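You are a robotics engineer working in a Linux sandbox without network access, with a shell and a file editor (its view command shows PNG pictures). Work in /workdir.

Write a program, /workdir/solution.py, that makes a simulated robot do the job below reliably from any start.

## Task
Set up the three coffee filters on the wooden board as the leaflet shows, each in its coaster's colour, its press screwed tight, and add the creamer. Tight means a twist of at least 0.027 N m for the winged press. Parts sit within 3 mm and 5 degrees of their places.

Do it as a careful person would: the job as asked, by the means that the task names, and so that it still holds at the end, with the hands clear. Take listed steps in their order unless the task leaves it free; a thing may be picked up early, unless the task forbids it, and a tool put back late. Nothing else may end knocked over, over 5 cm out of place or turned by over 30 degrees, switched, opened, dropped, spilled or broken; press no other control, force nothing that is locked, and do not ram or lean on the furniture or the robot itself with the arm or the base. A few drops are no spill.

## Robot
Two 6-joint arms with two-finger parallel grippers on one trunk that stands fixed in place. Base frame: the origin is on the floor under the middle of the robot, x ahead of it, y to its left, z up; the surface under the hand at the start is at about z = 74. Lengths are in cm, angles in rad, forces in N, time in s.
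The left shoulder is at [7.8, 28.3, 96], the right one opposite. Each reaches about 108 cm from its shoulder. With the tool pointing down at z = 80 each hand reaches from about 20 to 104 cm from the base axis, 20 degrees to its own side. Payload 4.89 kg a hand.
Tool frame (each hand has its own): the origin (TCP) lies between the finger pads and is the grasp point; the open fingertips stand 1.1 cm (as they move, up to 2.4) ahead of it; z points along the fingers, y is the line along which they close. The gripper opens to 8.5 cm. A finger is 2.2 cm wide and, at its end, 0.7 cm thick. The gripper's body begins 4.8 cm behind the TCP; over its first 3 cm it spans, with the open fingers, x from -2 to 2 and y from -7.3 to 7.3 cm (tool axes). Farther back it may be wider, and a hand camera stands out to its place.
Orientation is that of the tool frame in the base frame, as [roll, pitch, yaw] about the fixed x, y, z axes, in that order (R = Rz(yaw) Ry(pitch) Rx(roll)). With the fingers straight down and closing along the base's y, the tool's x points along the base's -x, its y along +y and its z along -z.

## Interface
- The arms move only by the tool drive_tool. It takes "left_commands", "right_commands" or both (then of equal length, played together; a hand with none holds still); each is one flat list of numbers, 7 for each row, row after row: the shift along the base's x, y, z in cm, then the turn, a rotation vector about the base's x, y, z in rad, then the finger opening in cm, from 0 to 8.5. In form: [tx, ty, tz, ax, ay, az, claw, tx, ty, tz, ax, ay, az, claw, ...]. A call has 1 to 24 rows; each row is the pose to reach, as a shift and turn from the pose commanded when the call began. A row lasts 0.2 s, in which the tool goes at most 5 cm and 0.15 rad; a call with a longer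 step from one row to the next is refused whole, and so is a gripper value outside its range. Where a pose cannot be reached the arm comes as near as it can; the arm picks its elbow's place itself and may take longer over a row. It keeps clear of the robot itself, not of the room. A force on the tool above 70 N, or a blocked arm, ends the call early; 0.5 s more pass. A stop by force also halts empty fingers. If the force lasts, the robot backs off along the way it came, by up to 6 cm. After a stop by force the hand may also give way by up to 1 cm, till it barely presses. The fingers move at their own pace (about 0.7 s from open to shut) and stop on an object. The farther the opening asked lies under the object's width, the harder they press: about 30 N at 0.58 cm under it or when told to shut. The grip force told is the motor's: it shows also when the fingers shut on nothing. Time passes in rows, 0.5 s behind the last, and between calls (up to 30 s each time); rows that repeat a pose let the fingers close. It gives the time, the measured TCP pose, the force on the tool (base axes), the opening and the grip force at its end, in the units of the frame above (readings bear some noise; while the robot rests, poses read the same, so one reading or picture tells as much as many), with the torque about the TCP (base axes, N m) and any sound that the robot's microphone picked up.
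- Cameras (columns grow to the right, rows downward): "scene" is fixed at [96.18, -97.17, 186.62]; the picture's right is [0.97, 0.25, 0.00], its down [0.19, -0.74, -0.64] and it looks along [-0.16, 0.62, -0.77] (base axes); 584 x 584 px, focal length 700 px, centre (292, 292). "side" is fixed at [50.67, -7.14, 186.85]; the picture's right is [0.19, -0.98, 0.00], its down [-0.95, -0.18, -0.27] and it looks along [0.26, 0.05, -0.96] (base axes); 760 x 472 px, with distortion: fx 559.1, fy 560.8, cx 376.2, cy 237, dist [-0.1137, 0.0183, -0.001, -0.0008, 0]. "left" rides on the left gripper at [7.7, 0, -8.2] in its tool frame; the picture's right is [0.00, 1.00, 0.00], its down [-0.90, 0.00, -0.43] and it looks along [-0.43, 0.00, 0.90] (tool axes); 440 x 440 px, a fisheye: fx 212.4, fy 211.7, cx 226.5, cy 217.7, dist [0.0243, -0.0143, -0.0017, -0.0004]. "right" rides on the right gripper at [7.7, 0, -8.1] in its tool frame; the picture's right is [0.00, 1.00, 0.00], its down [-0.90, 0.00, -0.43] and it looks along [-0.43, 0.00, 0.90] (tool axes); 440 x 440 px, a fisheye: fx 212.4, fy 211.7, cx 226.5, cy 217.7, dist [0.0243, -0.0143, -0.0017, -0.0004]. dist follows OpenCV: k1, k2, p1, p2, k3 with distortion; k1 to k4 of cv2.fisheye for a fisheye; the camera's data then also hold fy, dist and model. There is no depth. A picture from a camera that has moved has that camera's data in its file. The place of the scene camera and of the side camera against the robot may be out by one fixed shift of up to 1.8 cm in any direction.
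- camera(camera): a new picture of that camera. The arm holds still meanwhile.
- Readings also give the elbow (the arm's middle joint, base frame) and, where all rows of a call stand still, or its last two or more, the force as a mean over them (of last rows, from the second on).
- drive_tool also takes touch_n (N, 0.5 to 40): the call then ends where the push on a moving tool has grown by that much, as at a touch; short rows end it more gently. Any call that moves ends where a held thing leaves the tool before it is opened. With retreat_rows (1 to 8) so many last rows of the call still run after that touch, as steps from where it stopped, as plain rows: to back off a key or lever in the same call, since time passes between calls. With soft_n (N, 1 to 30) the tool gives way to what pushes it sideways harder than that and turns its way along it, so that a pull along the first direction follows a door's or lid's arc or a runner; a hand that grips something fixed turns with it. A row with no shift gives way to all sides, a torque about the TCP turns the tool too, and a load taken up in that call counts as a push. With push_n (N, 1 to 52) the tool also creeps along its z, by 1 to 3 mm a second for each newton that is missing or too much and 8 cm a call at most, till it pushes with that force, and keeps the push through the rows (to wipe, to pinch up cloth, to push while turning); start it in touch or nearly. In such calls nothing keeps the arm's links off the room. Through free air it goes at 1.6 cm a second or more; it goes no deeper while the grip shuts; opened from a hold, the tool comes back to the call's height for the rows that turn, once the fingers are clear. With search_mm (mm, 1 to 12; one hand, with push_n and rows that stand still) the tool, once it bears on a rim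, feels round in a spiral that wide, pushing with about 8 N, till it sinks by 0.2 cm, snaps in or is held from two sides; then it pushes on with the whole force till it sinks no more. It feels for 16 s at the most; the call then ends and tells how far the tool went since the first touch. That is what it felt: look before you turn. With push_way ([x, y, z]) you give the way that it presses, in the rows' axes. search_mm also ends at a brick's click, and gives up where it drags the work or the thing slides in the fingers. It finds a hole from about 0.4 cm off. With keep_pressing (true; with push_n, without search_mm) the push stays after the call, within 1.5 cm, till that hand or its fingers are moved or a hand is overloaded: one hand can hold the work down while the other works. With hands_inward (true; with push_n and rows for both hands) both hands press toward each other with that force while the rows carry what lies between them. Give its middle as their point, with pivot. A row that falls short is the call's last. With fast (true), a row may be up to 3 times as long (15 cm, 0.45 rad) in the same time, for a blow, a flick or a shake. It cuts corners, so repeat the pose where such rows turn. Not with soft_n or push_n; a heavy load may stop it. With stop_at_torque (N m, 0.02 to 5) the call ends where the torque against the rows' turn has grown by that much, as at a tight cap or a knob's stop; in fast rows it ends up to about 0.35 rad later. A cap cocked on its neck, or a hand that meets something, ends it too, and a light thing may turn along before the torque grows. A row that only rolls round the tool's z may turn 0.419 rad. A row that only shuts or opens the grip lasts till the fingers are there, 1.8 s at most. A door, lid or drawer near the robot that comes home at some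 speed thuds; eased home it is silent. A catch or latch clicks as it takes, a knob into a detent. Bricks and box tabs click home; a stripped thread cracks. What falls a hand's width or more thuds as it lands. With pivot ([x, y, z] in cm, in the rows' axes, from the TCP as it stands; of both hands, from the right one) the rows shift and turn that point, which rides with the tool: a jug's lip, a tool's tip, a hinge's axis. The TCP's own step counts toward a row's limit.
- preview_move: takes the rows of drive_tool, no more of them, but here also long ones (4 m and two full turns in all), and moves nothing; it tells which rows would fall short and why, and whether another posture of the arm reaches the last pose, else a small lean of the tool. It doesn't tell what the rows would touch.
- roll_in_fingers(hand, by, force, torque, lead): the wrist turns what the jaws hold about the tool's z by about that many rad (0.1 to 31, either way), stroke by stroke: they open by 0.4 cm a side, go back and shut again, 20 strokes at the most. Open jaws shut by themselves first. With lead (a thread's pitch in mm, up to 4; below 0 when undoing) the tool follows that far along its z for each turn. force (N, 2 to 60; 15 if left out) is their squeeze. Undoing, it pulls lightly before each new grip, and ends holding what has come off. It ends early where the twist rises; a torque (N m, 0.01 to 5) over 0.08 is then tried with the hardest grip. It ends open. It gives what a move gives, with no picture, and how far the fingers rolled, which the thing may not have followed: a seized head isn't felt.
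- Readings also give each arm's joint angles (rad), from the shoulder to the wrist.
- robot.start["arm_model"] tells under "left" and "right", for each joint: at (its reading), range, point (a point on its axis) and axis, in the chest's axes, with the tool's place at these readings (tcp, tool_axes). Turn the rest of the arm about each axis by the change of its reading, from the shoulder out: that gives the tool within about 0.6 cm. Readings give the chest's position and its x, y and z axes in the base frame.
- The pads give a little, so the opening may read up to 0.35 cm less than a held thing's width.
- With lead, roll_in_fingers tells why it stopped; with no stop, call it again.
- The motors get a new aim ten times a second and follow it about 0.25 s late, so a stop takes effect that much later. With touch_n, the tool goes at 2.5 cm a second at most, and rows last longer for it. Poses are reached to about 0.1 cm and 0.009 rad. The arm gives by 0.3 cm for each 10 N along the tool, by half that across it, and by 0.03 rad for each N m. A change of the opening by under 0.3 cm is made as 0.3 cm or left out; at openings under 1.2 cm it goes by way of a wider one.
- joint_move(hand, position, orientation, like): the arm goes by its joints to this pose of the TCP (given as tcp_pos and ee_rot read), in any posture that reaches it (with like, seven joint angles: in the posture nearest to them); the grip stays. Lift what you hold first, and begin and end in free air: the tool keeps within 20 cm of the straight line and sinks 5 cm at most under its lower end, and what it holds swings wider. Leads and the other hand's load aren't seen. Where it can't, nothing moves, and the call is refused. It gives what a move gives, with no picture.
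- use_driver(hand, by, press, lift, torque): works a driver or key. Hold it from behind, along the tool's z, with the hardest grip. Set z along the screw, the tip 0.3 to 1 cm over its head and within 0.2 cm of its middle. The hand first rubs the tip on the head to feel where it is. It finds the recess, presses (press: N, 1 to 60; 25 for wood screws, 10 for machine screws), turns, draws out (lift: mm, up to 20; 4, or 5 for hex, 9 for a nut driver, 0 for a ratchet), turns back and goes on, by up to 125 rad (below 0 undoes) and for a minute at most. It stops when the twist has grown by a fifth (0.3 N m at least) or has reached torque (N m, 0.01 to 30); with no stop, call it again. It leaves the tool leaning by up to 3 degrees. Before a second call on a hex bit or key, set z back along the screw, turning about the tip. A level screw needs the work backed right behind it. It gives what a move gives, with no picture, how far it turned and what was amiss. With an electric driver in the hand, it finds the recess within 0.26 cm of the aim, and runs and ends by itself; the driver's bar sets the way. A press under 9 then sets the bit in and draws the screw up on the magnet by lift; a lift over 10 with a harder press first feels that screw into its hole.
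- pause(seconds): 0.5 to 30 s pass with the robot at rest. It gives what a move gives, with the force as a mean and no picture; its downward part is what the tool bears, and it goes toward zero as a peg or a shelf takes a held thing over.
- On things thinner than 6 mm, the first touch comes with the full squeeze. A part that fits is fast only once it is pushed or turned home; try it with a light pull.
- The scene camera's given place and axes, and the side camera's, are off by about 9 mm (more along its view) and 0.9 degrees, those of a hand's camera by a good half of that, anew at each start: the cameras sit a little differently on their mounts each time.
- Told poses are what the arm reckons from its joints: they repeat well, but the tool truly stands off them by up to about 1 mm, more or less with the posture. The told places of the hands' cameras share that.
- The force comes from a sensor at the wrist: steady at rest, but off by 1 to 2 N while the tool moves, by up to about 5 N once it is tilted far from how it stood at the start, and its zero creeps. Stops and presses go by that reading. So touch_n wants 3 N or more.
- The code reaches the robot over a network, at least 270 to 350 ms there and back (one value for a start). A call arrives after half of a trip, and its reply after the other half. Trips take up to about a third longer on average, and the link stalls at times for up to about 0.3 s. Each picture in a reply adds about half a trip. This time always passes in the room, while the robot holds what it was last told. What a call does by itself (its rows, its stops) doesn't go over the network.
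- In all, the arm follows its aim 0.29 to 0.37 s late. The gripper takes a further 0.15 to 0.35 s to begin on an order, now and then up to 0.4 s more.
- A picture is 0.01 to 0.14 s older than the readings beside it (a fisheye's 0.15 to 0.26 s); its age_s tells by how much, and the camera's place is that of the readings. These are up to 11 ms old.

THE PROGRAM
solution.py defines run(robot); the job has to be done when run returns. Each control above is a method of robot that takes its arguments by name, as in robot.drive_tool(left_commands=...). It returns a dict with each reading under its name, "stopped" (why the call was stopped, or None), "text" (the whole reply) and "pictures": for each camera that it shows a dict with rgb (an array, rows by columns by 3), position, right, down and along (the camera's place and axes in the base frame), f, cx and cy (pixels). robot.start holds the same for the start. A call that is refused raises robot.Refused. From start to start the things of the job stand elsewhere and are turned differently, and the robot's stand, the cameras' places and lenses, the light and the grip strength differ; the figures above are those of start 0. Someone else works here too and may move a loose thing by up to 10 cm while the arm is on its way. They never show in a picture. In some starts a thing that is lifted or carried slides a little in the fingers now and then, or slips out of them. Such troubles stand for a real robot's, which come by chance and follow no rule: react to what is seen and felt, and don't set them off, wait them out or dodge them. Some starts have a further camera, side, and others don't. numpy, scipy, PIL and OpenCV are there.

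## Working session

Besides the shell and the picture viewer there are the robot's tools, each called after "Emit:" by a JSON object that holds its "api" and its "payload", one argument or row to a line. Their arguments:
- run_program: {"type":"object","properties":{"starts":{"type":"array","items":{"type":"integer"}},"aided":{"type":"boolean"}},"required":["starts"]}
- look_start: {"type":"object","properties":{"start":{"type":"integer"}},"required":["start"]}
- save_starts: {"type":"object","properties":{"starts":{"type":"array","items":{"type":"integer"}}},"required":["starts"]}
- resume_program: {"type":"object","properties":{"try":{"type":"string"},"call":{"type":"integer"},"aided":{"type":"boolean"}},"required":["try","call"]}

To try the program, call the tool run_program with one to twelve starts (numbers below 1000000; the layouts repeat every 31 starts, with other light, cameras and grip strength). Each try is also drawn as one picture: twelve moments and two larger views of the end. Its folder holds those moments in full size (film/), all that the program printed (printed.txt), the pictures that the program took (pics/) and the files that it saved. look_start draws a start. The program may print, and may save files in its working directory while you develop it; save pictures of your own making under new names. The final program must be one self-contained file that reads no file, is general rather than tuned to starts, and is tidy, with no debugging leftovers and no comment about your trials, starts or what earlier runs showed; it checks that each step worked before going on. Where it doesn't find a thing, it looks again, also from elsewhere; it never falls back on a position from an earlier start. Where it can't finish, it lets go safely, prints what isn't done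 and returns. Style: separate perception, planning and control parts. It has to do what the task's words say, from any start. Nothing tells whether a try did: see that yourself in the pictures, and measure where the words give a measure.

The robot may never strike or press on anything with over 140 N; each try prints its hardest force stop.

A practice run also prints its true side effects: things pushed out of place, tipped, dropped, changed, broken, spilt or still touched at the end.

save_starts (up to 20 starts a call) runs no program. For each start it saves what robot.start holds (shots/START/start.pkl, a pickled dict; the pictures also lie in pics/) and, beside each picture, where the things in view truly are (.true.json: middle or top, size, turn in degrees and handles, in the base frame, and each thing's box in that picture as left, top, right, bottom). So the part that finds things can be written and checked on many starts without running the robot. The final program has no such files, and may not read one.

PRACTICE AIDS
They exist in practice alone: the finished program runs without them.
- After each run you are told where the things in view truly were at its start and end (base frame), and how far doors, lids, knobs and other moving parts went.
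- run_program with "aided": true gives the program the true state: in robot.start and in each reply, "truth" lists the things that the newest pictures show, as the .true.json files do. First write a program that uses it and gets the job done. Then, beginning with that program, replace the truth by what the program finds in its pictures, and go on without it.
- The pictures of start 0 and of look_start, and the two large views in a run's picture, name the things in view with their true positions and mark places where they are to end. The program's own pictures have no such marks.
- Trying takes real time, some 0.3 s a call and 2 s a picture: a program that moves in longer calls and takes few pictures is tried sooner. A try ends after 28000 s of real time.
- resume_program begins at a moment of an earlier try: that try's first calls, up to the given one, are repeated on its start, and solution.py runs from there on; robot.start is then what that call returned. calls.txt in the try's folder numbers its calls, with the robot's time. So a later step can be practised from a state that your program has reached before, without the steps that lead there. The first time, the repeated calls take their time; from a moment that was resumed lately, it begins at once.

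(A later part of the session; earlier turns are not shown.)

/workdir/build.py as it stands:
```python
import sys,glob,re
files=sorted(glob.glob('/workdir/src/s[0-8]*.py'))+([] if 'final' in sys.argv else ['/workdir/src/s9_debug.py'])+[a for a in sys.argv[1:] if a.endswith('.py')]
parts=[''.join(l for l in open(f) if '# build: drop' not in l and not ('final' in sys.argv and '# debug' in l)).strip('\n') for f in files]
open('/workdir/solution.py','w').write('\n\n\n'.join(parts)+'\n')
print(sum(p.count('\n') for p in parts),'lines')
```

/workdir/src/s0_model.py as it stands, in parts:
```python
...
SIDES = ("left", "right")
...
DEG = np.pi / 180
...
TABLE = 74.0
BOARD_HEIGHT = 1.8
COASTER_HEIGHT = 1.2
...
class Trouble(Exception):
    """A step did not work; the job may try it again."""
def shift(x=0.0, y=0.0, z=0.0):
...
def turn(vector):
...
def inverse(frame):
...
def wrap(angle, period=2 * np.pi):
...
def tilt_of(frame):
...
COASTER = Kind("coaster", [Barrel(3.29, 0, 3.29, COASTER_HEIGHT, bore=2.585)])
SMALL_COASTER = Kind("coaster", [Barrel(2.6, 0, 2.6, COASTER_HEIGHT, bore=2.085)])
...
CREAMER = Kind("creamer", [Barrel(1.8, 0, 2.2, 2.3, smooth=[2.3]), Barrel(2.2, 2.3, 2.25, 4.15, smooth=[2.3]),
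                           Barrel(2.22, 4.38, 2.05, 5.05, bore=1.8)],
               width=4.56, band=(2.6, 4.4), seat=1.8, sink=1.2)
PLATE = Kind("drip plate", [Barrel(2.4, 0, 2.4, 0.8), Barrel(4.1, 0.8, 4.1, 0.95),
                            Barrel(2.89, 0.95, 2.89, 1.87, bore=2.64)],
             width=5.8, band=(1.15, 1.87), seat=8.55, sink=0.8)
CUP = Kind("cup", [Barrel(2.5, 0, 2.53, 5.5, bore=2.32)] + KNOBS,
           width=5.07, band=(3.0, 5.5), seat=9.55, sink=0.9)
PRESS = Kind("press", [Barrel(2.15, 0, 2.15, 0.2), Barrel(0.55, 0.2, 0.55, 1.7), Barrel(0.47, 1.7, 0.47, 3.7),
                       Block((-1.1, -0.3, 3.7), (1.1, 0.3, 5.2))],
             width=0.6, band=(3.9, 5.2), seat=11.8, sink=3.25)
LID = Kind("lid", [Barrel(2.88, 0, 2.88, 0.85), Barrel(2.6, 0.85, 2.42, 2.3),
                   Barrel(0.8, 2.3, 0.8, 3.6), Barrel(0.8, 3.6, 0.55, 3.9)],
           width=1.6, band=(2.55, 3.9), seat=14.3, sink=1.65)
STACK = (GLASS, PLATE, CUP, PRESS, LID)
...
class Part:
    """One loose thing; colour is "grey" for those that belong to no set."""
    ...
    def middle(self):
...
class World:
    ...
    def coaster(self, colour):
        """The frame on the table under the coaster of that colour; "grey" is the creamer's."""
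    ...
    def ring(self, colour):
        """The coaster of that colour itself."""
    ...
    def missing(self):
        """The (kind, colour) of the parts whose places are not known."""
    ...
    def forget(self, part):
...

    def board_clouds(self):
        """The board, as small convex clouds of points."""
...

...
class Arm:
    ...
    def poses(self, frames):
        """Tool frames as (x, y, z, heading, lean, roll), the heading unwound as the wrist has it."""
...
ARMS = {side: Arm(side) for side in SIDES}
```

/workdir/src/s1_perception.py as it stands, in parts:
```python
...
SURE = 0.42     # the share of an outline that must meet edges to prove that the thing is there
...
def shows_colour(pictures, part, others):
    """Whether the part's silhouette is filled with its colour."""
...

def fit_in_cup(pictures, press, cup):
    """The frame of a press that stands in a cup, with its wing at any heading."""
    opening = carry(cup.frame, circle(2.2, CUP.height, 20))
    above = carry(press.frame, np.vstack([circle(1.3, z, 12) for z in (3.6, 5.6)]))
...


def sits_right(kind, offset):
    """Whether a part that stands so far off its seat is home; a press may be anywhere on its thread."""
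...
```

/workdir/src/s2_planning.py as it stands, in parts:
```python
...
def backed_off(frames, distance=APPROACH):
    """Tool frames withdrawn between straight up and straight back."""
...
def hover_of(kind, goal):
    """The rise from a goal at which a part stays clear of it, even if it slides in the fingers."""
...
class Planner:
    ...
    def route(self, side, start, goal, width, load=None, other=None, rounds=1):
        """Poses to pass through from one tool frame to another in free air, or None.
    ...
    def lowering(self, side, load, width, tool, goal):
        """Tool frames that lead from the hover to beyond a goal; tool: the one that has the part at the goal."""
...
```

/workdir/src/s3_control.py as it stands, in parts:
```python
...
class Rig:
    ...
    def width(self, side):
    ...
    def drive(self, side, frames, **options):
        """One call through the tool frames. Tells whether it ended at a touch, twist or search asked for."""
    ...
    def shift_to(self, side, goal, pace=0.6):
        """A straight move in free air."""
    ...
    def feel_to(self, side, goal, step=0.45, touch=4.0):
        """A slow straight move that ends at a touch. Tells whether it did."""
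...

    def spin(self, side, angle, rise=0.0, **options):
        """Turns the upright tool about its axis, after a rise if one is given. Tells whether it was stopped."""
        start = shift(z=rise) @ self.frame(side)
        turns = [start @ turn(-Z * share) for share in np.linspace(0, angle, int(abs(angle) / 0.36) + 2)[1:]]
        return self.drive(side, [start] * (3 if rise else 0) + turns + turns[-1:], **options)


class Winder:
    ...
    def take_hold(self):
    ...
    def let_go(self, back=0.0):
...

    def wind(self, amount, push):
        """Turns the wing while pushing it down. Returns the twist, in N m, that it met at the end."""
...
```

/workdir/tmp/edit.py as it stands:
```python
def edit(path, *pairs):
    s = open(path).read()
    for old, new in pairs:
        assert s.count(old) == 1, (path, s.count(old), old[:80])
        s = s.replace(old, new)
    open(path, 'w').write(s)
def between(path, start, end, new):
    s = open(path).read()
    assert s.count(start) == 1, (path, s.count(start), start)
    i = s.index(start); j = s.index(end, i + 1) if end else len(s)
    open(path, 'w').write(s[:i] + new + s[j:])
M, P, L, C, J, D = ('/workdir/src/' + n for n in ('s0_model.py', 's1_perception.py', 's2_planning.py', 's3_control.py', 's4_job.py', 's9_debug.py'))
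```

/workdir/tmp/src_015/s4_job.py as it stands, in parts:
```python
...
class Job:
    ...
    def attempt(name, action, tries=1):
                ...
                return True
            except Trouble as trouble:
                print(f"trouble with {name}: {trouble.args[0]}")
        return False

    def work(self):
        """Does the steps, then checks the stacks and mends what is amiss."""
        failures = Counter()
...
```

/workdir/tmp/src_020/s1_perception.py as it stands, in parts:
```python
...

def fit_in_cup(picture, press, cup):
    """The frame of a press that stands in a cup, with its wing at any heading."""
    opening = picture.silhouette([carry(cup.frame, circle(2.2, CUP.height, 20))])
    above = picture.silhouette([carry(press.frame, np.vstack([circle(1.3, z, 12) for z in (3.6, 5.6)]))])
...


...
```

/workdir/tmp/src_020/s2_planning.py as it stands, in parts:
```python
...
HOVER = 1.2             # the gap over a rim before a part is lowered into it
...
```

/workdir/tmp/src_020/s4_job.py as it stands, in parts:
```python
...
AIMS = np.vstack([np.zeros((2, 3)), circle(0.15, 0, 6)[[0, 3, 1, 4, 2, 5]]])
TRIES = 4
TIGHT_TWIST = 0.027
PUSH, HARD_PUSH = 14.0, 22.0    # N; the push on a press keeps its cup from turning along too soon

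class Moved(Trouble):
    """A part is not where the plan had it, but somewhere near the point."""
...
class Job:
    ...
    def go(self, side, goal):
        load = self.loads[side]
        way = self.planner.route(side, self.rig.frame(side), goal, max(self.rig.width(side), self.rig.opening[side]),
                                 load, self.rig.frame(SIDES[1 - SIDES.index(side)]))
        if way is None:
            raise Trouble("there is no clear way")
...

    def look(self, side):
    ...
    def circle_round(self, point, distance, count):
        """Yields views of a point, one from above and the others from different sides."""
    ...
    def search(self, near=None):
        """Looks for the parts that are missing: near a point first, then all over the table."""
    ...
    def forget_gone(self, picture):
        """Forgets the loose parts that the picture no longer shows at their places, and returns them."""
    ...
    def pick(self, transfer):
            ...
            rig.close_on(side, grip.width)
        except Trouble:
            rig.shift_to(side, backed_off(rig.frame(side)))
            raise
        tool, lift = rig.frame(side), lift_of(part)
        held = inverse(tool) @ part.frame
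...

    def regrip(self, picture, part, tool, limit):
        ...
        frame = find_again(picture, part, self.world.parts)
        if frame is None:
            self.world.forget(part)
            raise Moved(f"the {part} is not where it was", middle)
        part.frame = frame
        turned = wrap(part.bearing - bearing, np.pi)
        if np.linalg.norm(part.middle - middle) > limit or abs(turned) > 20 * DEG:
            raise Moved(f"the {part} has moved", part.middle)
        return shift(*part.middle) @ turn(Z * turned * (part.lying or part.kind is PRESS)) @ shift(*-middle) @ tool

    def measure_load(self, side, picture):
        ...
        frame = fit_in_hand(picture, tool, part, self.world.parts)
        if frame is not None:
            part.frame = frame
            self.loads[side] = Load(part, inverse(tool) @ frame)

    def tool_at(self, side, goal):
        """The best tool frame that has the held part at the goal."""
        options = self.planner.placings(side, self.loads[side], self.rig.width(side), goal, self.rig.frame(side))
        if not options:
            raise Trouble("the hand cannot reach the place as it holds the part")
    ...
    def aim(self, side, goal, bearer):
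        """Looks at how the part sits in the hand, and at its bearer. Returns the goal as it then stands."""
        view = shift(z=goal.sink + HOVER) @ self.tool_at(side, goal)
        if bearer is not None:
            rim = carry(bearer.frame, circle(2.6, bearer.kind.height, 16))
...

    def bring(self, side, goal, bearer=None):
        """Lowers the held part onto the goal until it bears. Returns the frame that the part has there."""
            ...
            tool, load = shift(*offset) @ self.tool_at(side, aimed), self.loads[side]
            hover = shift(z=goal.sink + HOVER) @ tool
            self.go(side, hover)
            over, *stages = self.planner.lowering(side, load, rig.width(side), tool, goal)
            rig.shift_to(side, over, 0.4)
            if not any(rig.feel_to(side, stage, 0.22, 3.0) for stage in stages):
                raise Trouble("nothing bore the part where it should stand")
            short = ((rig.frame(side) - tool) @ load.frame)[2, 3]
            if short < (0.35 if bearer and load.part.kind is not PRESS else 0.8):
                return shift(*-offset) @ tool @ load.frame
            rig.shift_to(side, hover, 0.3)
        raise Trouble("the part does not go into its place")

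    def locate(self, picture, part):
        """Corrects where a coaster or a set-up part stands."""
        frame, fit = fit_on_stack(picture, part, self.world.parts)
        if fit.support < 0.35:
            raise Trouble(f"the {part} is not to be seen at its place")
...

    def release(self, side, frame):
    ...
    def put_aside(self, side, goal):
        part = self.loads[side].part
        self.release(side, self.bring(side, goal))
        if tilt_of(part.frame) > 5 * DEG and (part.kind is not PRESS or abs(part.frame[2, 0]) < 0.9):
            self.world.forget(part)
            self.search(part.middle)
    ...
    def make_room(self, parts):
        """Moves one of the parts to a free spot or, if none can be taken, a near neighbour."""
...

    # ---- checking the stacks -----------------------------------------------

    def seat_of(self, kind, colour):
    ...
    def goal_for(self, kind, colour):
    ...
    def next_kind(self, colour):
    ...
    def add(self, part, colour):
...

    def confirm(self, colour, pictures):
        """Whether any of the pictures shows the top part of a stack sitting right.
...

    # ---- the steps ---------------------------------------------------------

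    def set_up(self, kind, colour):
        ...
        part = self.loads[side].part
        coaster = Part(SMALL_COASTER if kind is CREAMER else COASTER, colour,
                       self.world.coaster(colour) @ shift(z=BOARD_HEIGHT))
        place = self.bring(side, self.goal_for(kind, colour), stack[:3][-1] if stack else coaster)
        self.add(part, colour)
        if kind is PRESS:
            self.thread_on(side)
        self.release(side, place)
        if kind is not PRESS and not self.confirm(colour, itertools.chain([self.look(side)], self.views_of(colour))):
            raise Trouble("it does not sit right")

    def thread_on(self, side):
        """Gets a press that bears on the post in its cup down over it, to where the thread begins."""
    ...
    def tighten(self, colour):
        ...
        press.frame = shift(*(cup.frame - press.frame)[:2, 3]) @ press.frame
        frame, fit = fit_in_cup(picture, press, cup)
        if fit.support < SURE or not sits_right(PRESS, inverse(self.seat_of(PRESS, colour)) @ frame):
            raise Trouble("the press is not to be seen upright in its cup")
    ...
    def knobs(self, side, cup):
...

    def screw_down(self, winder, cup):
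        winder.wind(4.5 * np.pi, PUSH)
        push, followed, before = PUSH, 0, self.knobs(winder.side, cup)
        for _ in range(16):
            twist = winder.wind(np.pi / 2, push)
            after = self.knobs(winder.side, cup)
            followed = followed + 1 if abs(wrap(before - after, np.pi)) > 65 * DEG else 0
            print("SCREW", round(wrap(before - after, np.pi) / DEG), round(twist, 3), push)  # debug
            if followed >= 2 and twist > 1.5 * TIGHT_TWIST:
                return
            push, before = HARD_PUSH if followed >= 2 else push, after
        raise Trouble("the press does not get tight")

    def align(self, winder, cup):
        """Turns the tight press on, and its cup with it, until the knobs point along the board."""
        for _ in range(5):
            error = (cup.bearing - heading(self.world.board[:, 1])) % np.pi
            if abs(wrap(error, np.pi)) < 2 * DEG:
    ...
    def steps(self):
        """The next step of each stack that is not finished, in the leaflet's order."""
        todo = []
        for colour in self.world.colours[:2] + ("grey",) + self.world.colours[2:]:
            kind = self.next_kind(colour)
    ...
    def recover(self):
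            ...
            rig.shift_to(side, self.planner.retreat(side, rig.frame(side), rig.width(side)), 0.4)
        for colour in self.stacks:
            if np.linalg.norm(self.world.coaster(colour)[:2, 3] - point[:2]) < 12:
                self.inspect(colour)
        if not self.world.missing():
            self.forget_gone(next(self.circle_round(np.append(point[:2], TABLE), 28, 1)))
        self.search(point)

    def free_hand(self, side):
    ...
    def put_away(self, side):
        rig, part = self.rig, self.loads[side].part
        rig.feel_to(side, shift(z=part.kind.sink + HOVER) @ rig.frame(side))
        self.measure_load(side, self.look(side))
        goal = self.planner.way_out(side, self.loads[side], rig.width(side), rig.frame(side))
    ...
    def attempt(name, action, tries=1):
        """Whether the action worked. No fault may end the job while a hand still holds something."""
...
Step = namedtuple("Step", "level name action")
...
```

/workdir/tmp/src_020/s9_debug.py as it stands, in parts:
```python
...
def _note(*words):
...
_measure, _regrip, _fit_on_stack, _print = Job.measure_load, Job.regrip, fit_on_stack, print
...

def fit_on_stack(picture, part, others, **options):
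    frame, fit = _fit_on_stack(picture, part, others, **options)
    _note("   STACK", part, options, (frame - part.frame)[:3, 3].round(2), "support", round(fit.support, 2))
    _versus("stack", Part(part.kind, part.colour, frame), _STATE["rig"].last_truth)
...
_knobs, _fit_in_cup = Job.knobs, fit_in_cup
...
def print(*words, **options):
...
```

```bash
cd /workdir && cat > tmp/p3.py <<'EOF'
from edit import *
edit(C,
('''    def spin(self, side, angle, rise=0.0, **options):''', '''    def spin(self, side, angle, rise=0.0, step=0.36, **options):'''),
('''int(abs(angle) / 0.36) + 2)''', '''int(abs(angle) / step) + 2)'''),
)
between(C, '    def wind(self', None, '''    def make_way(self, amount):
        if self.angle - amount < self.low and self.angle + np.pi <= self.high:
            self.let_go(np.pi)
            self.take_hold()

    def wind(self, amount, push):
        """Turns the wing while pushing it down."""
        while amount > 0.01:
            self.make_way(amount)
            stroke = min(amount, self.angle - self.low, np.pi)
            self.rig.spin(self.side, -stroke, push_n=push)
            self.angle, self.push, amount = self.angle - stroke, push, amount - stroke

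    def meets_twist(self, twist, push):
        """Whether a short, slow turn meets that twist, in N m."""
        rig, amount = self.rig, 12 * DEG
        self.make_way(amount)
        rig.drive(self.side, [rig.frame(self.side)] * 5, push_n=push)
        met = rig.spin(self.side, -amount, step=0.06, push_n=push, stop_at_torque=twist)
        self.angle, self.push = ARMS[self.side].poses(rig.frame(self.side)[None])[0, 3], 0.0 if met else push
        return met
''')

edit(J,
('''TRIES = 4
TIGHT_TWIST = 0.027
''', '''TRIES = 6
TIGHT_TWIST = 0.027 + 0.033     # N m; what is asked for, and a margin for the sensor's error
'''),
('''        way = self.planner.route(side, self.rig.frame(side), goal, max(self.rig.width(side), self.rig.opening[side]),
                                 load, self.rig.frame(SIDES[1 - SIDES.index(side)]))
''', '''        way = self.planner.route(side, self.rig.frame(side), goal, max(self.rig.width(side), self.rig.opening[side]),
                                 load, self.rig.frame(SIDES[1 - SIDES.index(side)]), 1 if load is None else 3)
'''),
('''        except Trouble:
            rig.shift_to(side, backed_off(rig.frame(side)))
            raise
''', '''        except Trouble as trouble:
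            rig.shift_to(side, backed_off(rig.frame(side)))
            self.world.forget(part)
            self.planner.misses[part.kind, grip.width] += 1
            raise Moved(str(trouble), part.middle) from trouble
'''),
('''        if frame is None:
            self.world.forget(part)
            raise Moved(f"the {part} is not where it was", middle)
        part.frame = frame
        turned = wrap(part.bearing - bearing, np.pi)
        if np.linalg.norm(part.middle - middle) > limit or abs(turned) > 20 * DEG:
            raise Moved(f"the {part} has moved", part.middle)
        return shift(*part.middle) @ turn(Z * turned * (part.lying or part.kind is PRESS)) @ shift(*-middle) @ tool
''', '''        if frame is not None:
            part.frame = frame
        turned = wrap(part.bearing - bearing, np.pi) * (part.lying or part.kind is PRESS)
        if frame is None or np.linalg.norm(part.middle - middle) > limit or abs(turned) > 20 * DEG:
            self.world.forget(part)
            raise Moved(f"the {part} is not where it was", part.middle)
        return shift(*part.middle) @ turn(Z * turned) @ shift(*-middle) @ tool
'''),
('''        view = shift(z=goal.sink + HOVER) @ self.tool_at(side, goal)
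''', '''        view = hover_of(self.loads[side].part.kind, goal) @ self.tool_at(side, goal)
'''),
('''            hover = shift(z=goal.sink + HOVER) @ tool
            self.go(side, hover)
            over, *stages = self.planner.lowering(side, load, rig.width(side), tool, goal)
            rig.shift_to(side, over, 0.4)
            if not any(rig.feel_to(side, stage, 0.22, 3.0) for stage in stages):
                raise Trouble("nothing bore the part where it should stand")
            short = ((rig.frame(side) - tool) @ load.frame)[2, 3]
            if short < (0.35 if bearer and load.part.kind is not PRESS else 0.8):
                return shift(*-offset) @ tool @ load.frame
''', '''            hover = hover_of(load.part.kind, goal) @ tool
            self.go(side, hover)
            stages = self.planner.lowering(side, load, rig.width(side), tool, goal)
            if not any(rig.feel_to(side, stage, 0.22 if index else 0.45, 3.0) for index, stage in enumerate(stages)):
                raise Trouble("nothing bore the part where it should stand")
            short = ((rig.frame(side) - tool) @ load.frame)[2, 3]
            if short < (0.35 if bearer and load.part.kind in (PLATE, CUP, LID) else 0.75):
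                return shift(*-offset) @ tool @ load.frame
'''),
('''        frame, fit = fit_on_stack(picture, part, self.world.parts)
        if fit.support < 0.35:''', '''        frame, fit = fit_on_stack([picture], part, self.world.parts)
        if fit.support < 0.35:'''),
('''        part = self.loads[side].part
        self.release(side, self.bring(side, goal))
        if tilt_of(part.frame) > 5 * DEG and (part.kind is not PRESS or abs(part.frame[2, 0]) < 0.9):
''', '''        part = self.loads[side].part
        self.release(side, self.bring(side, goal))
        if tilt_of(part.frame) > 5 * DEG:
'''),
('''        coaster = Part(SMALL_COASTER if kind is CREAMER else COASTER, colour,
                       self.world.coaster(colour) @ shift(z=BOARD_HEIGHT))
        place = self.bring(side, self.goal_for(kind, colour), stack[:3][-1] if stack else coaster)
        self.add(part, colour)
        if kind is PRESS:
            self.thread_on(side)
        self.release(side, place)
        if kind is not PRESS and not self.confirm(colour, itertools.chain([self.look(side)], self.views_of(colour))):
            raise Trouble("it does not sit right")
''', '''        place = self.bring(side, self.goal_for(kind, colour), stack[:3][-1] if stack else self.world.ring(colour))
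        self.add(part, colour)
        if kind is PRESS:
            self.thread_on(side)
        if kind is LID:
            place = self.centre(side, colour)
        self.release(side, place)
        if kind is not PRESS and not self.sits(part, colour, [self.look(side)]):
            if not self.confirm(colour, self.views_of(colour)):
                raise Trouble("it does not sit right")

    def centre(self, side, colour):
        """Takes up the play in a stack by drawing its lid over the middle of the coaster. Returns the lid's frame."""
        tool, load = self.rig.frame(side), self.loads[side]
        error = (self.world.coaster(colour) - tool @ load.frame)[:2, 3]
        self.rig.feel_to(side, shift(*error, 0.1) @ tool, 0.1)
        return shift(*(self.rig.frame(side) @ load.frame)[:2, 3], TABLE + LID.seat)
'''),
('''        frame, fit = fit_in_cup(picture, press, cup)
        if fit.support < SURE''', '''        frame, fit = fit_in_cup([picture], press, cup)
        if fit.support < SURE'''),
('''        rig.feel_to(side, shift(z=part.kind.sink + HOVER) @ rig.frame(side))
''', '''        rig.feel_to(side, shift(z=part.kind.sink + 1.2) @ rig.frame(side))
'''),
)
between(J, '    def confirm(self', '    # ---- the steps', '''    def find_on_stack(self, part, colour, pictures):
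        """Where the pictures show a part on top of a stack, and the share of its outline that they bear out."""
        frame, fit = (fit_in_cup(pictures, part, self.stacks[colour][2]) if part.kind is PRESS
                      else fit_on_stack(pictures, part, self.world.parts, loose=True))
        others = [other for other in self.world.parts if other is not part]
        return frame, fit.support * shows_colour(pictures, Part(part.kind, part.colour, frame), others)

    def sits(self, part, colour, pictures, sure=SURE):
        frame, support = self.find_on_stack(part, colour, pictures)
        return support >= sure and sits_right(part.kind, inverse(self.seat_of(part.kind, colour)) @ frame)

    def confirm(self, colour, pictures):
        """Whether the pictures show the top part of a stack sitting right.

        If not, the part counts as loose again where it is seen, or else as missing.
        """
        part = self.stacks[colour][-1]
        if self.sits(part, colour, pictures):
            return True
        part.frame, support = self.find_on_stack(part, colour, pictures)
        if support < 0.5:
            self.world.forget(part)
        self.stacks[colour].pop().placed = False
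        if part.kind is PRESS:
            self.tight.discard(colour)
        return False

    def views_of(self, colour):
        stack = self.stacks[colour]
        height = stack[-1].middle[2] - TABLE + 2.0 if stack else BOARD_HEIGHT + COASTER_HEIGHT
        return list(self.circle_round((self.world.coaster(colour) @ shift(z=height))[:3, 3], 23, 3))

    def inspect(self, colour):
        """Brings what is known of a stack up to date, also when the next part has dropped into its place."""
        pictures, kind = self.views_of(colour), self.next_kind(colour)
        for tint in {colour, "grey"}:
            if (kind, tint) in self.world.missing():
                part = Part(kind, tint, self.seat_of(kind, colour))
                if self.sits(part, colour, pictures, 0.55):
                    self.world.parts.append(part)
                    self.add(part, colour)
        while self.stacks[colour] and not self.confirm(colour, pictures):
            print(f"the top of the {colour} stack is not as it should be")
            if any(not part.placed and part.floor > 1.0 and self.over(colour, part.middle, 3.0) for part in self.world.parts):
                break

    def over(self, colour, point, within):
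        return np.linalg.norm(self.world.coaster(colour)[:2, 3] - point[:2]) < within

''')
between(J, '    def screw_down(self', '    def align(', '''    def screw_down(self, winder, cup):
        """Winds on until the cup follows the press, and does so against the twist asked for."""
        winder.wind(4.5 * np.pi, PUSH)
        push, followed, before = PUSH, False, self.knobs(winder.side, cup)
        for _ in range(16):
            tight = followed and winder.meets_twist(TIGHT_TWIST, push)
            if followed and not tight:
                push = HARD_PUSH
            winder.wind(np.pi / 2, push)
            after = self.knobs(winder.side, cup)
            print("SCREW", round(wrap(before - after, np.pi) / DEG), tight, push)  # debug
            followed, before = abs(wrap(before - after, np.pi)) > 65 * DEG, after
            if tight and followed:
                return
        raise Trouble("the press does not get tight")

''')
edit(J, ('''            if np.linalg.norm(self.world.coaster(colour)[:2, 3] - point[:2]) < 12:
''', '''            if self.over(colour, point, 12):
'''))
edit(D,
('''def fit_on_stack(picture, part, others, **options):
    frame, fit = _fit_on_stack(picture, part, others, **options)
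    _note("   STACK", part, options,''', '''def fit_on_stack(pictures, part, others, **options):
    frame, fit = _fit_on_stack(pictures, part, others, **options)
    _note("   STACK", len(pictures), part, options,'''),
('''def fit_in_cup(picture, press, cup):
    frame, fit = _fit_in_cup(picture, press, cup)
''', '''def fit_in_cup(pictures, press, cup):
    frame, fit = _fit_in_cup(pictures, press, cup)
'''),
('''> 1200:''', '''> 2200:'''),
)
EOF
cd tmp && python3 p3.py && cd .. && grep -n "HOVER\|over_table\|furniture" src/*.py dev/*.py; cat dev/t_plan.py dev/t_survey.py dev/prep.py
```

```text
dev/t_reach.py:10:    hv=shift(z=kind.sink+HOVER)@frames
"""planning-only dry run of the whole job on a layout"""
from prep import *
import time
def dry(w,verbose=True):
    pl=Planner(w); stacks={c:[] for c in (*COLOURS,'grey')}; busy='left'; log=[]; fails=[]
    steps=[(GLASS,'red'),(GLASS,'gold'),(CREAMER,'grey'),(GLASS,'blue')]+[(k,c) for k in STACK[1:] for c in COLOURS]
    for kind,colour in steps:
        goal=Goal(w.coaster(colour)@shift(z=kind.seat),all_round(UPRIGHT),kind.sink,tuple(stacks[colour]))
        for n in range(5):
            parts=[p for p in w.parts if p.kind is kind and not p.placed and p.colour in(colour,'grey')]
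            d=[(t.cost,i,t) for i,p in enumerate(parts) if (t:=pl.transfer(p,[goal],busy))]
            if d: _,i,t=min(d); part=parts[i]
            else:
                nb=sorted((o for o in w.parts if not o.placed and o not in parts),key=lambda o:min(np.linalg.norm(o.middle-p.middle) for p in parts))
                t=pl.staging(parts,busy) or pl.staging(nb[:3],busy)
                if not t: break
                part=t.part
            load=Load(part,inverse(t.grip.frame)@part.frame); f=pl.placings(t.side,load,t.grip.width,t.goal,t.grip.frame)[0][1]
            ps=ARMS[t.side].poses(np.array([t.grip.frame,f]))
            log.append(f"{'' if d else '*'}{part.kind.name[-5:]}:{t.side[0]}{ps[0,4]/DEG:.0f}{'' if d else '/w%.1f'%t.grip.width}({t.cost:.0f})")
            if d and kind is LID and len(pl.lowering(t.side,load,t.grip.width,f,goal))<3: log.append('NOHINGE')
            if pl.route(t.side,pl.park(t.side),backed_off(t.grip.frame),8.5) is None: log.append('NOROUTE')
            part.frame=f@load.frame; busy=t.side
            if d: part.placed=True; stacks[colour].append(part); break
        if not d:
            fails.append(f'{parts[0]} at {parts[0].middle[:2]} yaw {heading(parts[0].frame[:,2])/DEG:.0f}'); part=parts[0]; part.frame=goal.spot; part.placed=True; stacks[colour].append(part)
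        if kind is PRESS:
            c=pl.screwing(np.append(goal.spot[:2,3],TABLE+THREAD_START+3.9+2.44),stacks[colour],busy)
            if c is None: fails.append('screw '+colour)
            else: log.append(f'S{c[0][0]}{(c[1][1]-c[1][0])/DEG:.0f}'); busy=c[0]
    return log,fails
if __name__=='__main__':
  for run in sys.argv[1:]:
    P,w,T=survey(run); w.parts=T; t=time.time(); log,fails=dry(w)
    print(run,' '.join(log),'FAILS',fails,round(time.time()-t),flush=True)
from prep import *
import time
for run in sys.argv[1:]:
    t=time.time(); P,w,T=survey(run); t1=time.time()
    F=find_parts(P,w,ALL_PARTS); l=inverse(w.board)@w.leaflet
    print(run,'leaflet',l[:2,3],round(heading(l[:,0])/DEG,1),len(F),*compare(F,T),'t %.1f %.1f'%(t1-t,time.time()-t1),flush=True)
    print('   ',{k.name:np.min([f.note for f in F if f.kind is k],0).tolist() for k in RESTS})
from logs import *
from stats import truth
from plan_test import parts_of
import os
def survey(run):
    L=load(run)[:19]; P=[pic(r,np.eye(4)) for r in L]
    f=f'/workdir/tmp/cal_{run}.pkl'
    if not os.path.exists(f): pickle.dump(calibrate({'right':P[1:6],'left':P[10:15]},L[1]['board']),open(f,'wb'))
    board,mounts,_=pickle.load(open(f,'rb'))
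    w=World(); w.board=board; w.colours=COLOURS
    for p in P: p.interpret(mounts[p.rec['side']],w)
    w.leaflet=find_leaflet(P,board)
    for p in P: p.interpret(mounts[p.rec['side']],w)
    os.chdir('/workdir')
    return P,w,parts_of(truth(int(run.split('start')[1])%31))

def compare(F,T):
    out=[]; worst=0
    for t in T:
        c=[f for f in F if f.kind is t.kind and f.colour==t.colour]
        if not c: out.append(f'MISSING {t}'); continue
        f=min(c,key=lambda f:np.linalg.norm(f.middle-t.middle)); d=f.middle[:2]-t.middle[:2]; e=''
        a=0
        if t.kind is CUP: a=wrap(heading(f.frame[:,0])-heading(t.frame[:,0]),np.pi)/DEG
        if t.kind is PRESS: a=wrap(heading(f.frame[:,2])-heading(t.frame[:,2]))/DEG; e=' tilt %.0f'%(tilt_of(f.frame)/DEG) if abs(tilt_of(f.frame)-tilt_of(t.frame))>.05 else ''
        worst=max(worst,np.linalg.norm(d))
        if np.linalg.norm(d)>.3 or abs(a)>6 or e: out.append(f'{t} {t.middle[:2]} off {d} {a:.0f}{e}')
    return out,round(worst,2)
```

```bash
cd /workdir && cat > tmp/p4.py <<'EOF'
from edit import *
between(J, '    def inspect(self', '    # ---- the steps', '''    def adopt(self, colour, pictures):
        """Whether the stack's next part was missing and has dropped into its place; it then counts as set up."""
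        kind = self.next_kind(colour)
        for tint in {colour, "grey"}:
            if (kind, tint) in self.world.missing():
                part = Part(kind, tint, self.seat_of(kind, colour))
                if self.sits(part, colour, pictures, 0.55):
                    self.world.parts.append(part)
                    self.add(part, colour)
                    return True
        return False

    def inspect(self, point, within):
        """Brings up to date what is known of the stacks so near to the point, and of the missing parts."""
        world = self.world
        views = {colour: self.views_of(colour) for colour in self.stacks
                 if np.linalg.norm(world.coaster(colour)[:2, 3] - point[:2]) < within}
        for colour, pictures in views.items():
            while self.adopt(colour, pictures):
                print(f"the {self.stacks[colour][-1]} is in its place")
        self.search(point)
        for colour, pictures in views.items():
            while self.stacks[colour] and not world.lies_on(colour) and not self.confirm(colour, pictures):
                print(f"the top of the {colour} stack is not as it should be")
                self.search(world.coaster(colour)[:3, 3])

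''')
edit(J,
('''        for colour in self.stacks:
            if self.over(colour, point, 12):
                self.inspect(colour)
        if not self.world.missing():
            self.forget_gone(next(self.circle_round(np.append(point[:2], TABLE), 28, 1)))
        self.search(point)
''', '''        if not self.world.missing():
            self.forget_gone(next(self.circle_round(np.append(point[:2], TABLE), 28, 1)))
        self.inspect(point, 12)
'''),
('''            for colour in self.stacks:
                self.attempt(f"checking the {colour} stack", partial(self.inspect, colour), 2)
''', '''            self.attempt("checking the stacks", partial(self.inspect, self.world.board[:3, 3], np.inf), 2)
'''),
('''        """The next step of each stack that is not finished, in the leaflet's order."""
        todo = []
''', '''        """The next step of each stack that is not finished, in the leaflet's order; first, what is in the way."""
        todo = [Step(-1, f"taking the {part} off the board", partial(self.clear_away, part))
                for part in self.world.parts if not part.placed and not part.on_table]
'''),
('''    # ---- checking the stacks''', '''    def clear_away(self, part):
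        point = part.middle
        self.make_room([part])
        self.inspect(point, 8)

    # ---- checking the stacks'''),
)
edit(M,
('''    def board_clouds(self):''', '''    def lies_on(self, colour):
        """The loose parts that lie on the coaster of that colour or on its stack."""
        return [part for part in self.parts if not part.placed
                and np.linalg.norm(part.middle[:2] - self.coaster(colour)[:2, 3]) < COASTER.radius]

    def board_clouds(self):'''))
EOF
cd tmp && python3 p4.py && cd .. && python3 build.py && python3 -c "import solution" && cd dev && export OMP_NUM_THREADS=1 && (timeout 550 python3 t_plan.py 013_start1 013_start2 013_start3 013_start4 > ../tmp/o1 2>&1 & timeout 550 python3 t_plan.py 013_start5 013_start6 013_start7 013_start8 > ../tmp/o2 2>&1; wait); cat ../tmp/o1 ../tmp/o2
```

```text
2353 lines
013_start1 glass:l-0(1) glass:l15(1) eamer:l15(2) glass:l25(2) plate:r-0(1) plate:r-0(0) plate:l-0(1) cup:r15(2) cup:r-0(1) cup:r15(1) *press:r37/w0.6(2) press:r-0(1) Sr335 *press:r-32/w1.0(4) *press:l37/w0.6(2) press:l-0(0) Sl340 *press:r-13/w0.6(2) *press:r37/w0.6(2) press:r-0(1) Sr335 lid:l-0(1) lid:l-0(0) lid:l35(3) FAILS [] 20
013_start2 glass:l-0(1) glass:l-0(1) eamer:l15(1) glass:l-0(1) plate:l15(1) plate:r-0(1) plate:l15(1) cup:r15(2) cup:r-0(1) cup:r-0(1) *press:r42/w0.6(8) press:r-0(1) Sr335 *press:r-48/w0.6(1) press:r-0(0) Sr335 *press:r-13/w0.6(1) *press:r37/w0.6(2) press:r-0(0) Sr340 lid:r15(1) lid:l25(2) lid:l-0(1) FAILS [] 18
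013_start3 glass:l-0(1) glass:l-0(1) eamer:l25(2) glass:l25(2) plate:r-0(1) plate:r-0(0) plate:r-0(1) cup:r-0(1) cup:r15(1) cup:r-0(1) *press:r37/w0.6(2) press:r-0(1) Sr335 *press:r37/w0.6(2) press:r-0(1) Sr340 *press:r-47/w0.6(2) press:r-0(1) Sr335 lid:l-0(1) lid:l-0(0) lid:l15(1) FAILS [] 16
013_start4 glass:l-0(1) glass:l-0(1) eamer:l15(2) glass:l25(2) plate:r-0(1) plate:r-0(0) plate:r15(1) cup:r-0(1) cup:r-0(1) cup:r-0(1) *press:r41/w1.0(10) press:r-0(1) Sr335 *press:r-47/w0.6(1) press:r-0(0) Sr340 *press:r-18/w4.3(4) *press:r37/w0.6(2) press:r-0(0) Sr335 lid:r-0(0) lid:r-0(0) lid:l15(1) FAILS [] 18
013_start5 glass:l-0(1) glass:l-0(1) eamer:l15(2) glass:l35(2) plate:r-0(1) plate:r15(1) plate:r-0(0) cup:r-0(1) cup:r-0(1) cup:r-0(1) *press:r-47/w0.6(7) press:r-0(0) Sr335 *press:r37/w0.6(2) press:r-0(1) Sr340 *press:r13/w0.6(1) *press:r37/w0.6(2) press:r-0(0) Sr335 lid:l15(1) lid:l-0(0) lid:l15(1) FAILS [] 20
013_start6 glass:l-0(1) glass:l-0(1) eamer:l-0(1) glass:l25(2) plate:l-0(0) plate:l15(1) plate:l-0(0) cup:r15(1) cup:r-0(1) cup:r-0(1) *press:r-47/w0.6(2) press:r15(1) Sl335 *press:r37/w0.6(2) press:r-0(1) Sr340 *press:r13/w0.6(1) *press:r37/w0.6(2) press:r-0(0) Sr335 lid:l-0(1) lid:l-0(0) lid:l-0(0) FAILS [] 19
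013_start7 glass:l-0(1) glass:l15(1) eamer:l25(2) glass:l25(2) plate:l-0(0) plate:r15(1) plate:l15(1) cup:r15(2) cup:r-0(1) cup:r-0(1) *press:r37/w0.6(1) press:r15(1) Sl335 *press:r20/w5.2(9) *press:r38/w0.6(2) press:r-0(0) Sr335 *press:r1/w4.3(4) *press:r-47/w0.6(2) press:r-0(1) Sr335 lid:l-0(1) lid:r25(4) lid:l15(1) FAILS [] 16
013_start8 glass:l-0(1) glass:l-0(1) eamer:l25(2) glass:l25(2) plate:r15(1) plate:r-0(0) plate:l15(1) cup:r-0(1) cup:r15(1) cup:r-0(1) *press:r37/w0.6(2) press:r-0(1) Sr335 *press:r37/w0.6(2) press:r-0(1) Sr335 *press:r41/w1.0(10) press:r-0(0) Sr335 lid:r15(1) lid:r-0(0) lid:l35(3) FAILS [] 16
```

```bash
cd /workdir/dev && export OMP_NUM_THREADS=1 && (timeout 550 python3 t_survey.py 013_start1 013_start2 013_start3 013_start4 013_start5 013_start6 > ../tmp/o1 2>&1 & timeout 550 python3 t_survey.py 013_start7 013_start8 020_start10 020_start11 020_start12 > ../tmp/o2 2>&1; wait); cat ../tmp/o1 ../tmp/o2 | cut -c1-330; cat logs.py t_hand.py v.py
```

```text
013_start1 leaflet [21.4 -1.5] -3.4 16 [] 0.13 t 2.4 7.0
    {'glass': [4121.0, 0.95, 0.51, 0.0], 'creamer': [2647.0, 0.96, 0.69, 0.0], 'drip plate': [7594.0, 0.99, 0.69, 0.0], 'cup': [2317.0, 0.77, 0.63, 0.0], 'lid': [1501.0, 0.87, 0.51, 0.0], 'press': [491.0, 0.82, 0.53, 0.0]}
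013_start2 leaflet [26.5  2.2] -4.4 16 [] 0.26 t 2.5 6.8
    {'glass': [4479.0, 0.92, 0.54, 0.0], 'creamer': [1837.0, 0.96, 0.69, 0.0], 'drip plate': [6489.0, 0.98, 0.66, 0.0], 'cup': [2041.0, 0.69, 0.61, 0.0], 'lid': [2002.0, 0.78, 0.54, 0.0], 'press': [295.0, 0.71, 0.48, 0.0]}
013_start3 leaflet [25.7 -3.5] 3.7 16 [] 0.17 t 2.3 5.8
    {'glass': [4055.0, 0.95, 0.57, 0.0], 'creamer': [2607.0, 0.97, 0.73, 0.0], 'drip plate': [4489.0, 0.97, 0.68, 0.0], 'cup': [2144.0, 0.68, 0.57, 0.0], 'lid': [2455.0, 0.89, 0.61, 0.0], 'press': [320.0, 0.73, 0.56, 0.0]}
013_start4 leaflet [23.2 -2.9] 0.0 16 [] 0.18 t 2.2 6.0
    {'glass': [4343.0, 0.96, 0.43, 0.0], 'creamer': [2619.0, 0.99, 0.62, 0.0], 'drip plate': [6635.0, 0.98, 0.57, 0.0], 'cup': [2408.0, 0.77, 0.62, 0.0], 'lid': [1993.0, 0.78, 0.55, 0.0], 'press': [339.0, 0.78, 0.52, 0.0]}
013_start5 leaflet [25.6 -8.3] 1.2 16 [] 0.14 t 2.3 6.2
    {'glass': [3062.0, 0.94, 0.6, 0.0], 'creamer': [2825.0, 0.96, 0.7, 0.0], 'drip plate': [2866.0, 0.94, 0.73, 0.0], 'cup': [2046.0, 0.63, 0.65, 0.0], 'lid': [1932.0, 0.81, 0.64, 0.0], 'press': [379.0, 0.78, 0.62, 0.0]}
013_start6 leaflet [25.1 -5. ] 1.3 16 [] 0.22 t 2.3 6.0
    {'glass': [3207.0, 0.95, 0.53, 0.0], 'creamer': [2422.0, 0.98, 0.66, 0.0], 'drip plate': [4062.0, 0.97, 0.68, 0.0], 'cup': [2302.0, 0.76, 0.63, 0.0], 'lid': [2078.0, 0.88, 0.63, 0.0], 'press': [401.0, 0.73, 0.53, 0.0]}
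013_start7 leaflet [25.5 -9.1] -3.9 16 ['press [ 66.9 -38.1] off [-0.2  0.2] -0'] 0.31 t 2.5 6.1
    {'glass': [4437.0, 0.92, 0.53, 0.0], 'creamer': [2494.0, 0.97, 0.76, 0.0], 'drip plate': [7022.0, 0.98, 0.7, 0.0], 'cup': [1954.0, 0.74, 0.59, 0.0], 'lid': [2111.0, 0.8, 0.64, 0.0], 'press': [363.0, 0.82, 0.5, 0.0]}
013_start8 leaflet [23.1 -7.9] 4.4 16 [] 0.16 t 2.5 6.2
    {'glass': [3750.0, 0.95, 0.54, 0.0], 'creamer': [2583.0, 0.98, 0.71, 0.0], 'drip plate': [6175.0, 0.99, 0.64, 0.0], 'cup': [2553.0, 0.77, 0.55, 0.0], 'lid': [1748.0, 0.79, 0.62, 0.0], 'press': [471.0, 0.8, 0.52, 0.0]}
020_start10 leaflet [ 27.1 -10.6] 5.2 16 [] 0.29 t 3.1 7.1
    {'glass': [3370.0, 0.92, 0.48, 0.0], 'creamer': [2047.0, 0.98, 0.72, 0.0], 'drip plate': [4012.0, 0.97, 0.59, 0.0], 'cup': [2084.0, 0.7, 0.53, 0.0], 'lid': [2017.0, 0.82, 0.59, 0.0], 'press': [366.0, 0.68, 0.47, 0.0]}
020_start11 leaflet [24.2 -2.5] -3.6 16 [] 0.19 t 3.1 6.9
    {'glass': [4620.0, 0.95, 0.47, 0.0], 'creamer': [2836.0, 0.99, 0.65, 0.0], 'drip plate': [4991.0, 0.98, 0.6, 0.0], 'cup': [1493.0, 0.71, 0.6, 0.0], 'lid': [1836.0, 0.77, 0.56, 0.0], 'press': [473.0, 0.75, 0.53, 0.0]}
020_start12 leaflet [21.2 -0.6] 9.0 16 [] 0.22 t 3.2 6.4
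    {'glass': [3778.0, 0.91, 0.51, 0.0], 'creamer': [2403.0, 0.96, 0.71, 0.0], 'drip plate': [7506.0, 0.99, 0.68, 0.0], 'cup': [908.0, 0.7, 0.61, 0.0], 'lid': [2232.0, 0.88, 0.59, 0.0], 'press': [352.0, 0.83, 0.52, 0.0]}
import sys,pickle; sys.path[:0]=['/workdir/src','/workdir/tmp','/workdir/dev']
from s4_job import *
np.set_printoptions(precision=2,suppress=True,linewidth=200)
def load(run):
    out=[]
    with open(f'/workdir/runs/{run}/log.pkl','rb') as f:
        while True:
            try: out.append(pickle.load(f))
            except EOFError: return out
def world_of(r):
    w=World(); w.board=r['board']; w.leaflet=r['leaflet']; w.colours=COLOURS
    K={k.name:k for k in RESTS}
    for n,c,f,pl in r['parts']: w.parts.append(Part(K[n],c,f)); w.parts[-1].placed=pl
    return w
def pic(r,mount=None):
    pieces=[]
    for hand in SIDES:
        frame=r['frames'][hand]; own=hand_pieces(r['widths'][hand])
        pieces+=[(carry(frame,p.centres),p.radius) for p in (own[:-3] if hand==r['side'] else own)]
        pieces+=[(c[None],q+.5) for c,q in zip(ARMS[hand].solve(frame[None])[2][0],Arm.RADII)]
    p=Picture(r['data'],pieces,r['mount'] if mount is None else mount,world_of(r)); p.rec=r; return p
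def grid(ims,n,f='/workdir/tmp/a.png'):
    ims=list(ims)+[ims[0]*0]*(-len(ims)%n); cv2.imwrite(f,np.ascontiguousarray(np.vstack([np.hstack(ims[i:i+n]) for i in range(0,len(ims),n)])[:,:,::-1]))
def bright(rgb): return (255*(rgb/255)**.7).astype(np.uint8)
def outline(im,mask,col):
    cs,_=cv2.findContours(mask.astype(np.uint8),cv2.RETR_LIST,cv2.CHAIN_APPROX_NONE); cv2.drawContours(im,cs,-1,col,1); return im

def draw_part(im,p,part,col=(0,255,0),k=1,o=(0,0)):
    pts,_=part.kind.outline((inverse(part.frame)@p.frame)[:3,3])
    for q in (p.project(carry(part.frame,pts))-o+.5)*k-.5:
        x,y=int(round(q[0])),int(round(q[1]))
        if 0<=x<im.shape[1] and 0<=y<im.shape[0]: im[y,x]=col
    return im
def crop(p,parts,size=300,pad=14,cols=((0,255,0),(255,0,255),(255,255,0))):
    uv=np.vstack([p.project(carry(q.frame,q.kind.corners)) for q in parts]); c=(uv.max(0)+uv.min(0))/2; h=(uv.max(0)-uv.min(0)).max()/2+pad; k=size/2/h; o=c-h
    im=cv2.warpAffine(bright(p.rgb),np.array([[k,0,(.5-o[0])*k-.5],[0,k,(.5-o[1])*k-.5]]),(size,size),flags=cv2.INTER_CUBIC)
    for q,col in zip(parts,cols): draw_part(im,p,q,col,k,o)
    return im
from loads import *
from collections import defaultdict
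res=defaultdict(list)
SP=(0.08, 0.05, 0.08, 0.002, 0.012, 0.002)
def fits(p,tool,part,others):
    down=-tool[2,:3]
    starts=[np.append(d*down,np.zeros(3)) for d in (0,0.35,0.7,1.1,-0.35)]+[np.array([0,0,0,0,a*DEG,0]) for a in (-16,-8,8,16)]
    us=in_front(p,part,others)
    return [fit_pose(p,us,part.kind,part.frame,SP,[s],axes=tool) for s in starts]
for run in sys.argv[1:]:
    for ep in episodes(run):
        r=ep[0]
        if not r['truth']: continue
        w=world_of(r); part=held_part(r,w); tool=r['frames'][r['side']]; p=pic(r); t=true_of(part,r['truth'])
        if t is None: continue
        true=np.array(t[1]['centre']); base=part.frame.copy()
        lean=ARMS[r['side']].poses(tool[None])[0,4]/DEG
        key=part.kind.name+('*' if abs(lean)>40 else '')
        for slide in (0,0.5):
            part.frame=shift(z=slide)@base
            F=fits(p,tool,part,w.parts); sup=np.array([f.support for _,f in F])
            mid=lambda f:(f@shift(z=part.kind.height/2))[:3,3]
            err=[mid(f)-true for f,_ in F]
            far=np.array([np.linalg.norm(mid(f)-mid(F[0][0]))>0.2 or abs(tilt_of(f)-tilt_of(F[0][0]))>4*DEG for f,_ in F])
            b=sup.argmax()
            res[key,slide].append((np.hypot(*(mid(base)-true)[:2]),np.hypot(*err[0][:2]),abs(err[0][2]),np.hypot(*err[b][:2]),abs(err[b][2]),sup[0],sup[far].max(initial=0)-sup[0],F[0][1].count))
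for k in sorted(res):
    a=np.array(res[k]); print(k,len(a),'kin xy %.2f | exp xy %.2f z %.2f | best xy %.2f z %.2f'%tuple(np.sqrt((a[:,:5]**2).mean(0))),'sup',np.percentile(a[:,5],[0,50]),'alt-exp',np.percentile(a[:,6],[0,50,90,100]),'n',np.percentile(a[:,7],[0,50]))
from logs import *
import os
def show(run,idx,kind=None,size=440,full=True):
    L=load(run); ims=[]
    for i in idx:
        r=L[i]; p=pic(r); w=world_of(r); im=bright(p.rgb).copy()
        outline(im,p.clear,(255,0,255))
        for q in w.parts:
            if np.linalg.norm(q.middle-p.eye)<28: draw_part(im,p,q)
        cv2.putText(im,f'{i} {r["where"][:30]}',(4,14),0,.45,(255,255,0),1)
        ims.append(im)
    return ims
if __name__=='__main__':
    ims=[]
    for a in sys.argv[1:]:
        run,idx=a.split(':'); ims+=show(run,[int(i) for i in idx.split(',')])
    if os.path.exists('/workdir/tmp/a.png'): os.remove('/workdir/tmp/a.png')
    grid(ims,min(3,len(ims)))
```

```bash
cd /workdir && python3 build.py && rm -rf tmp/src_023 && cp -r src tmp/src_023
```

```text
2353 lines
```

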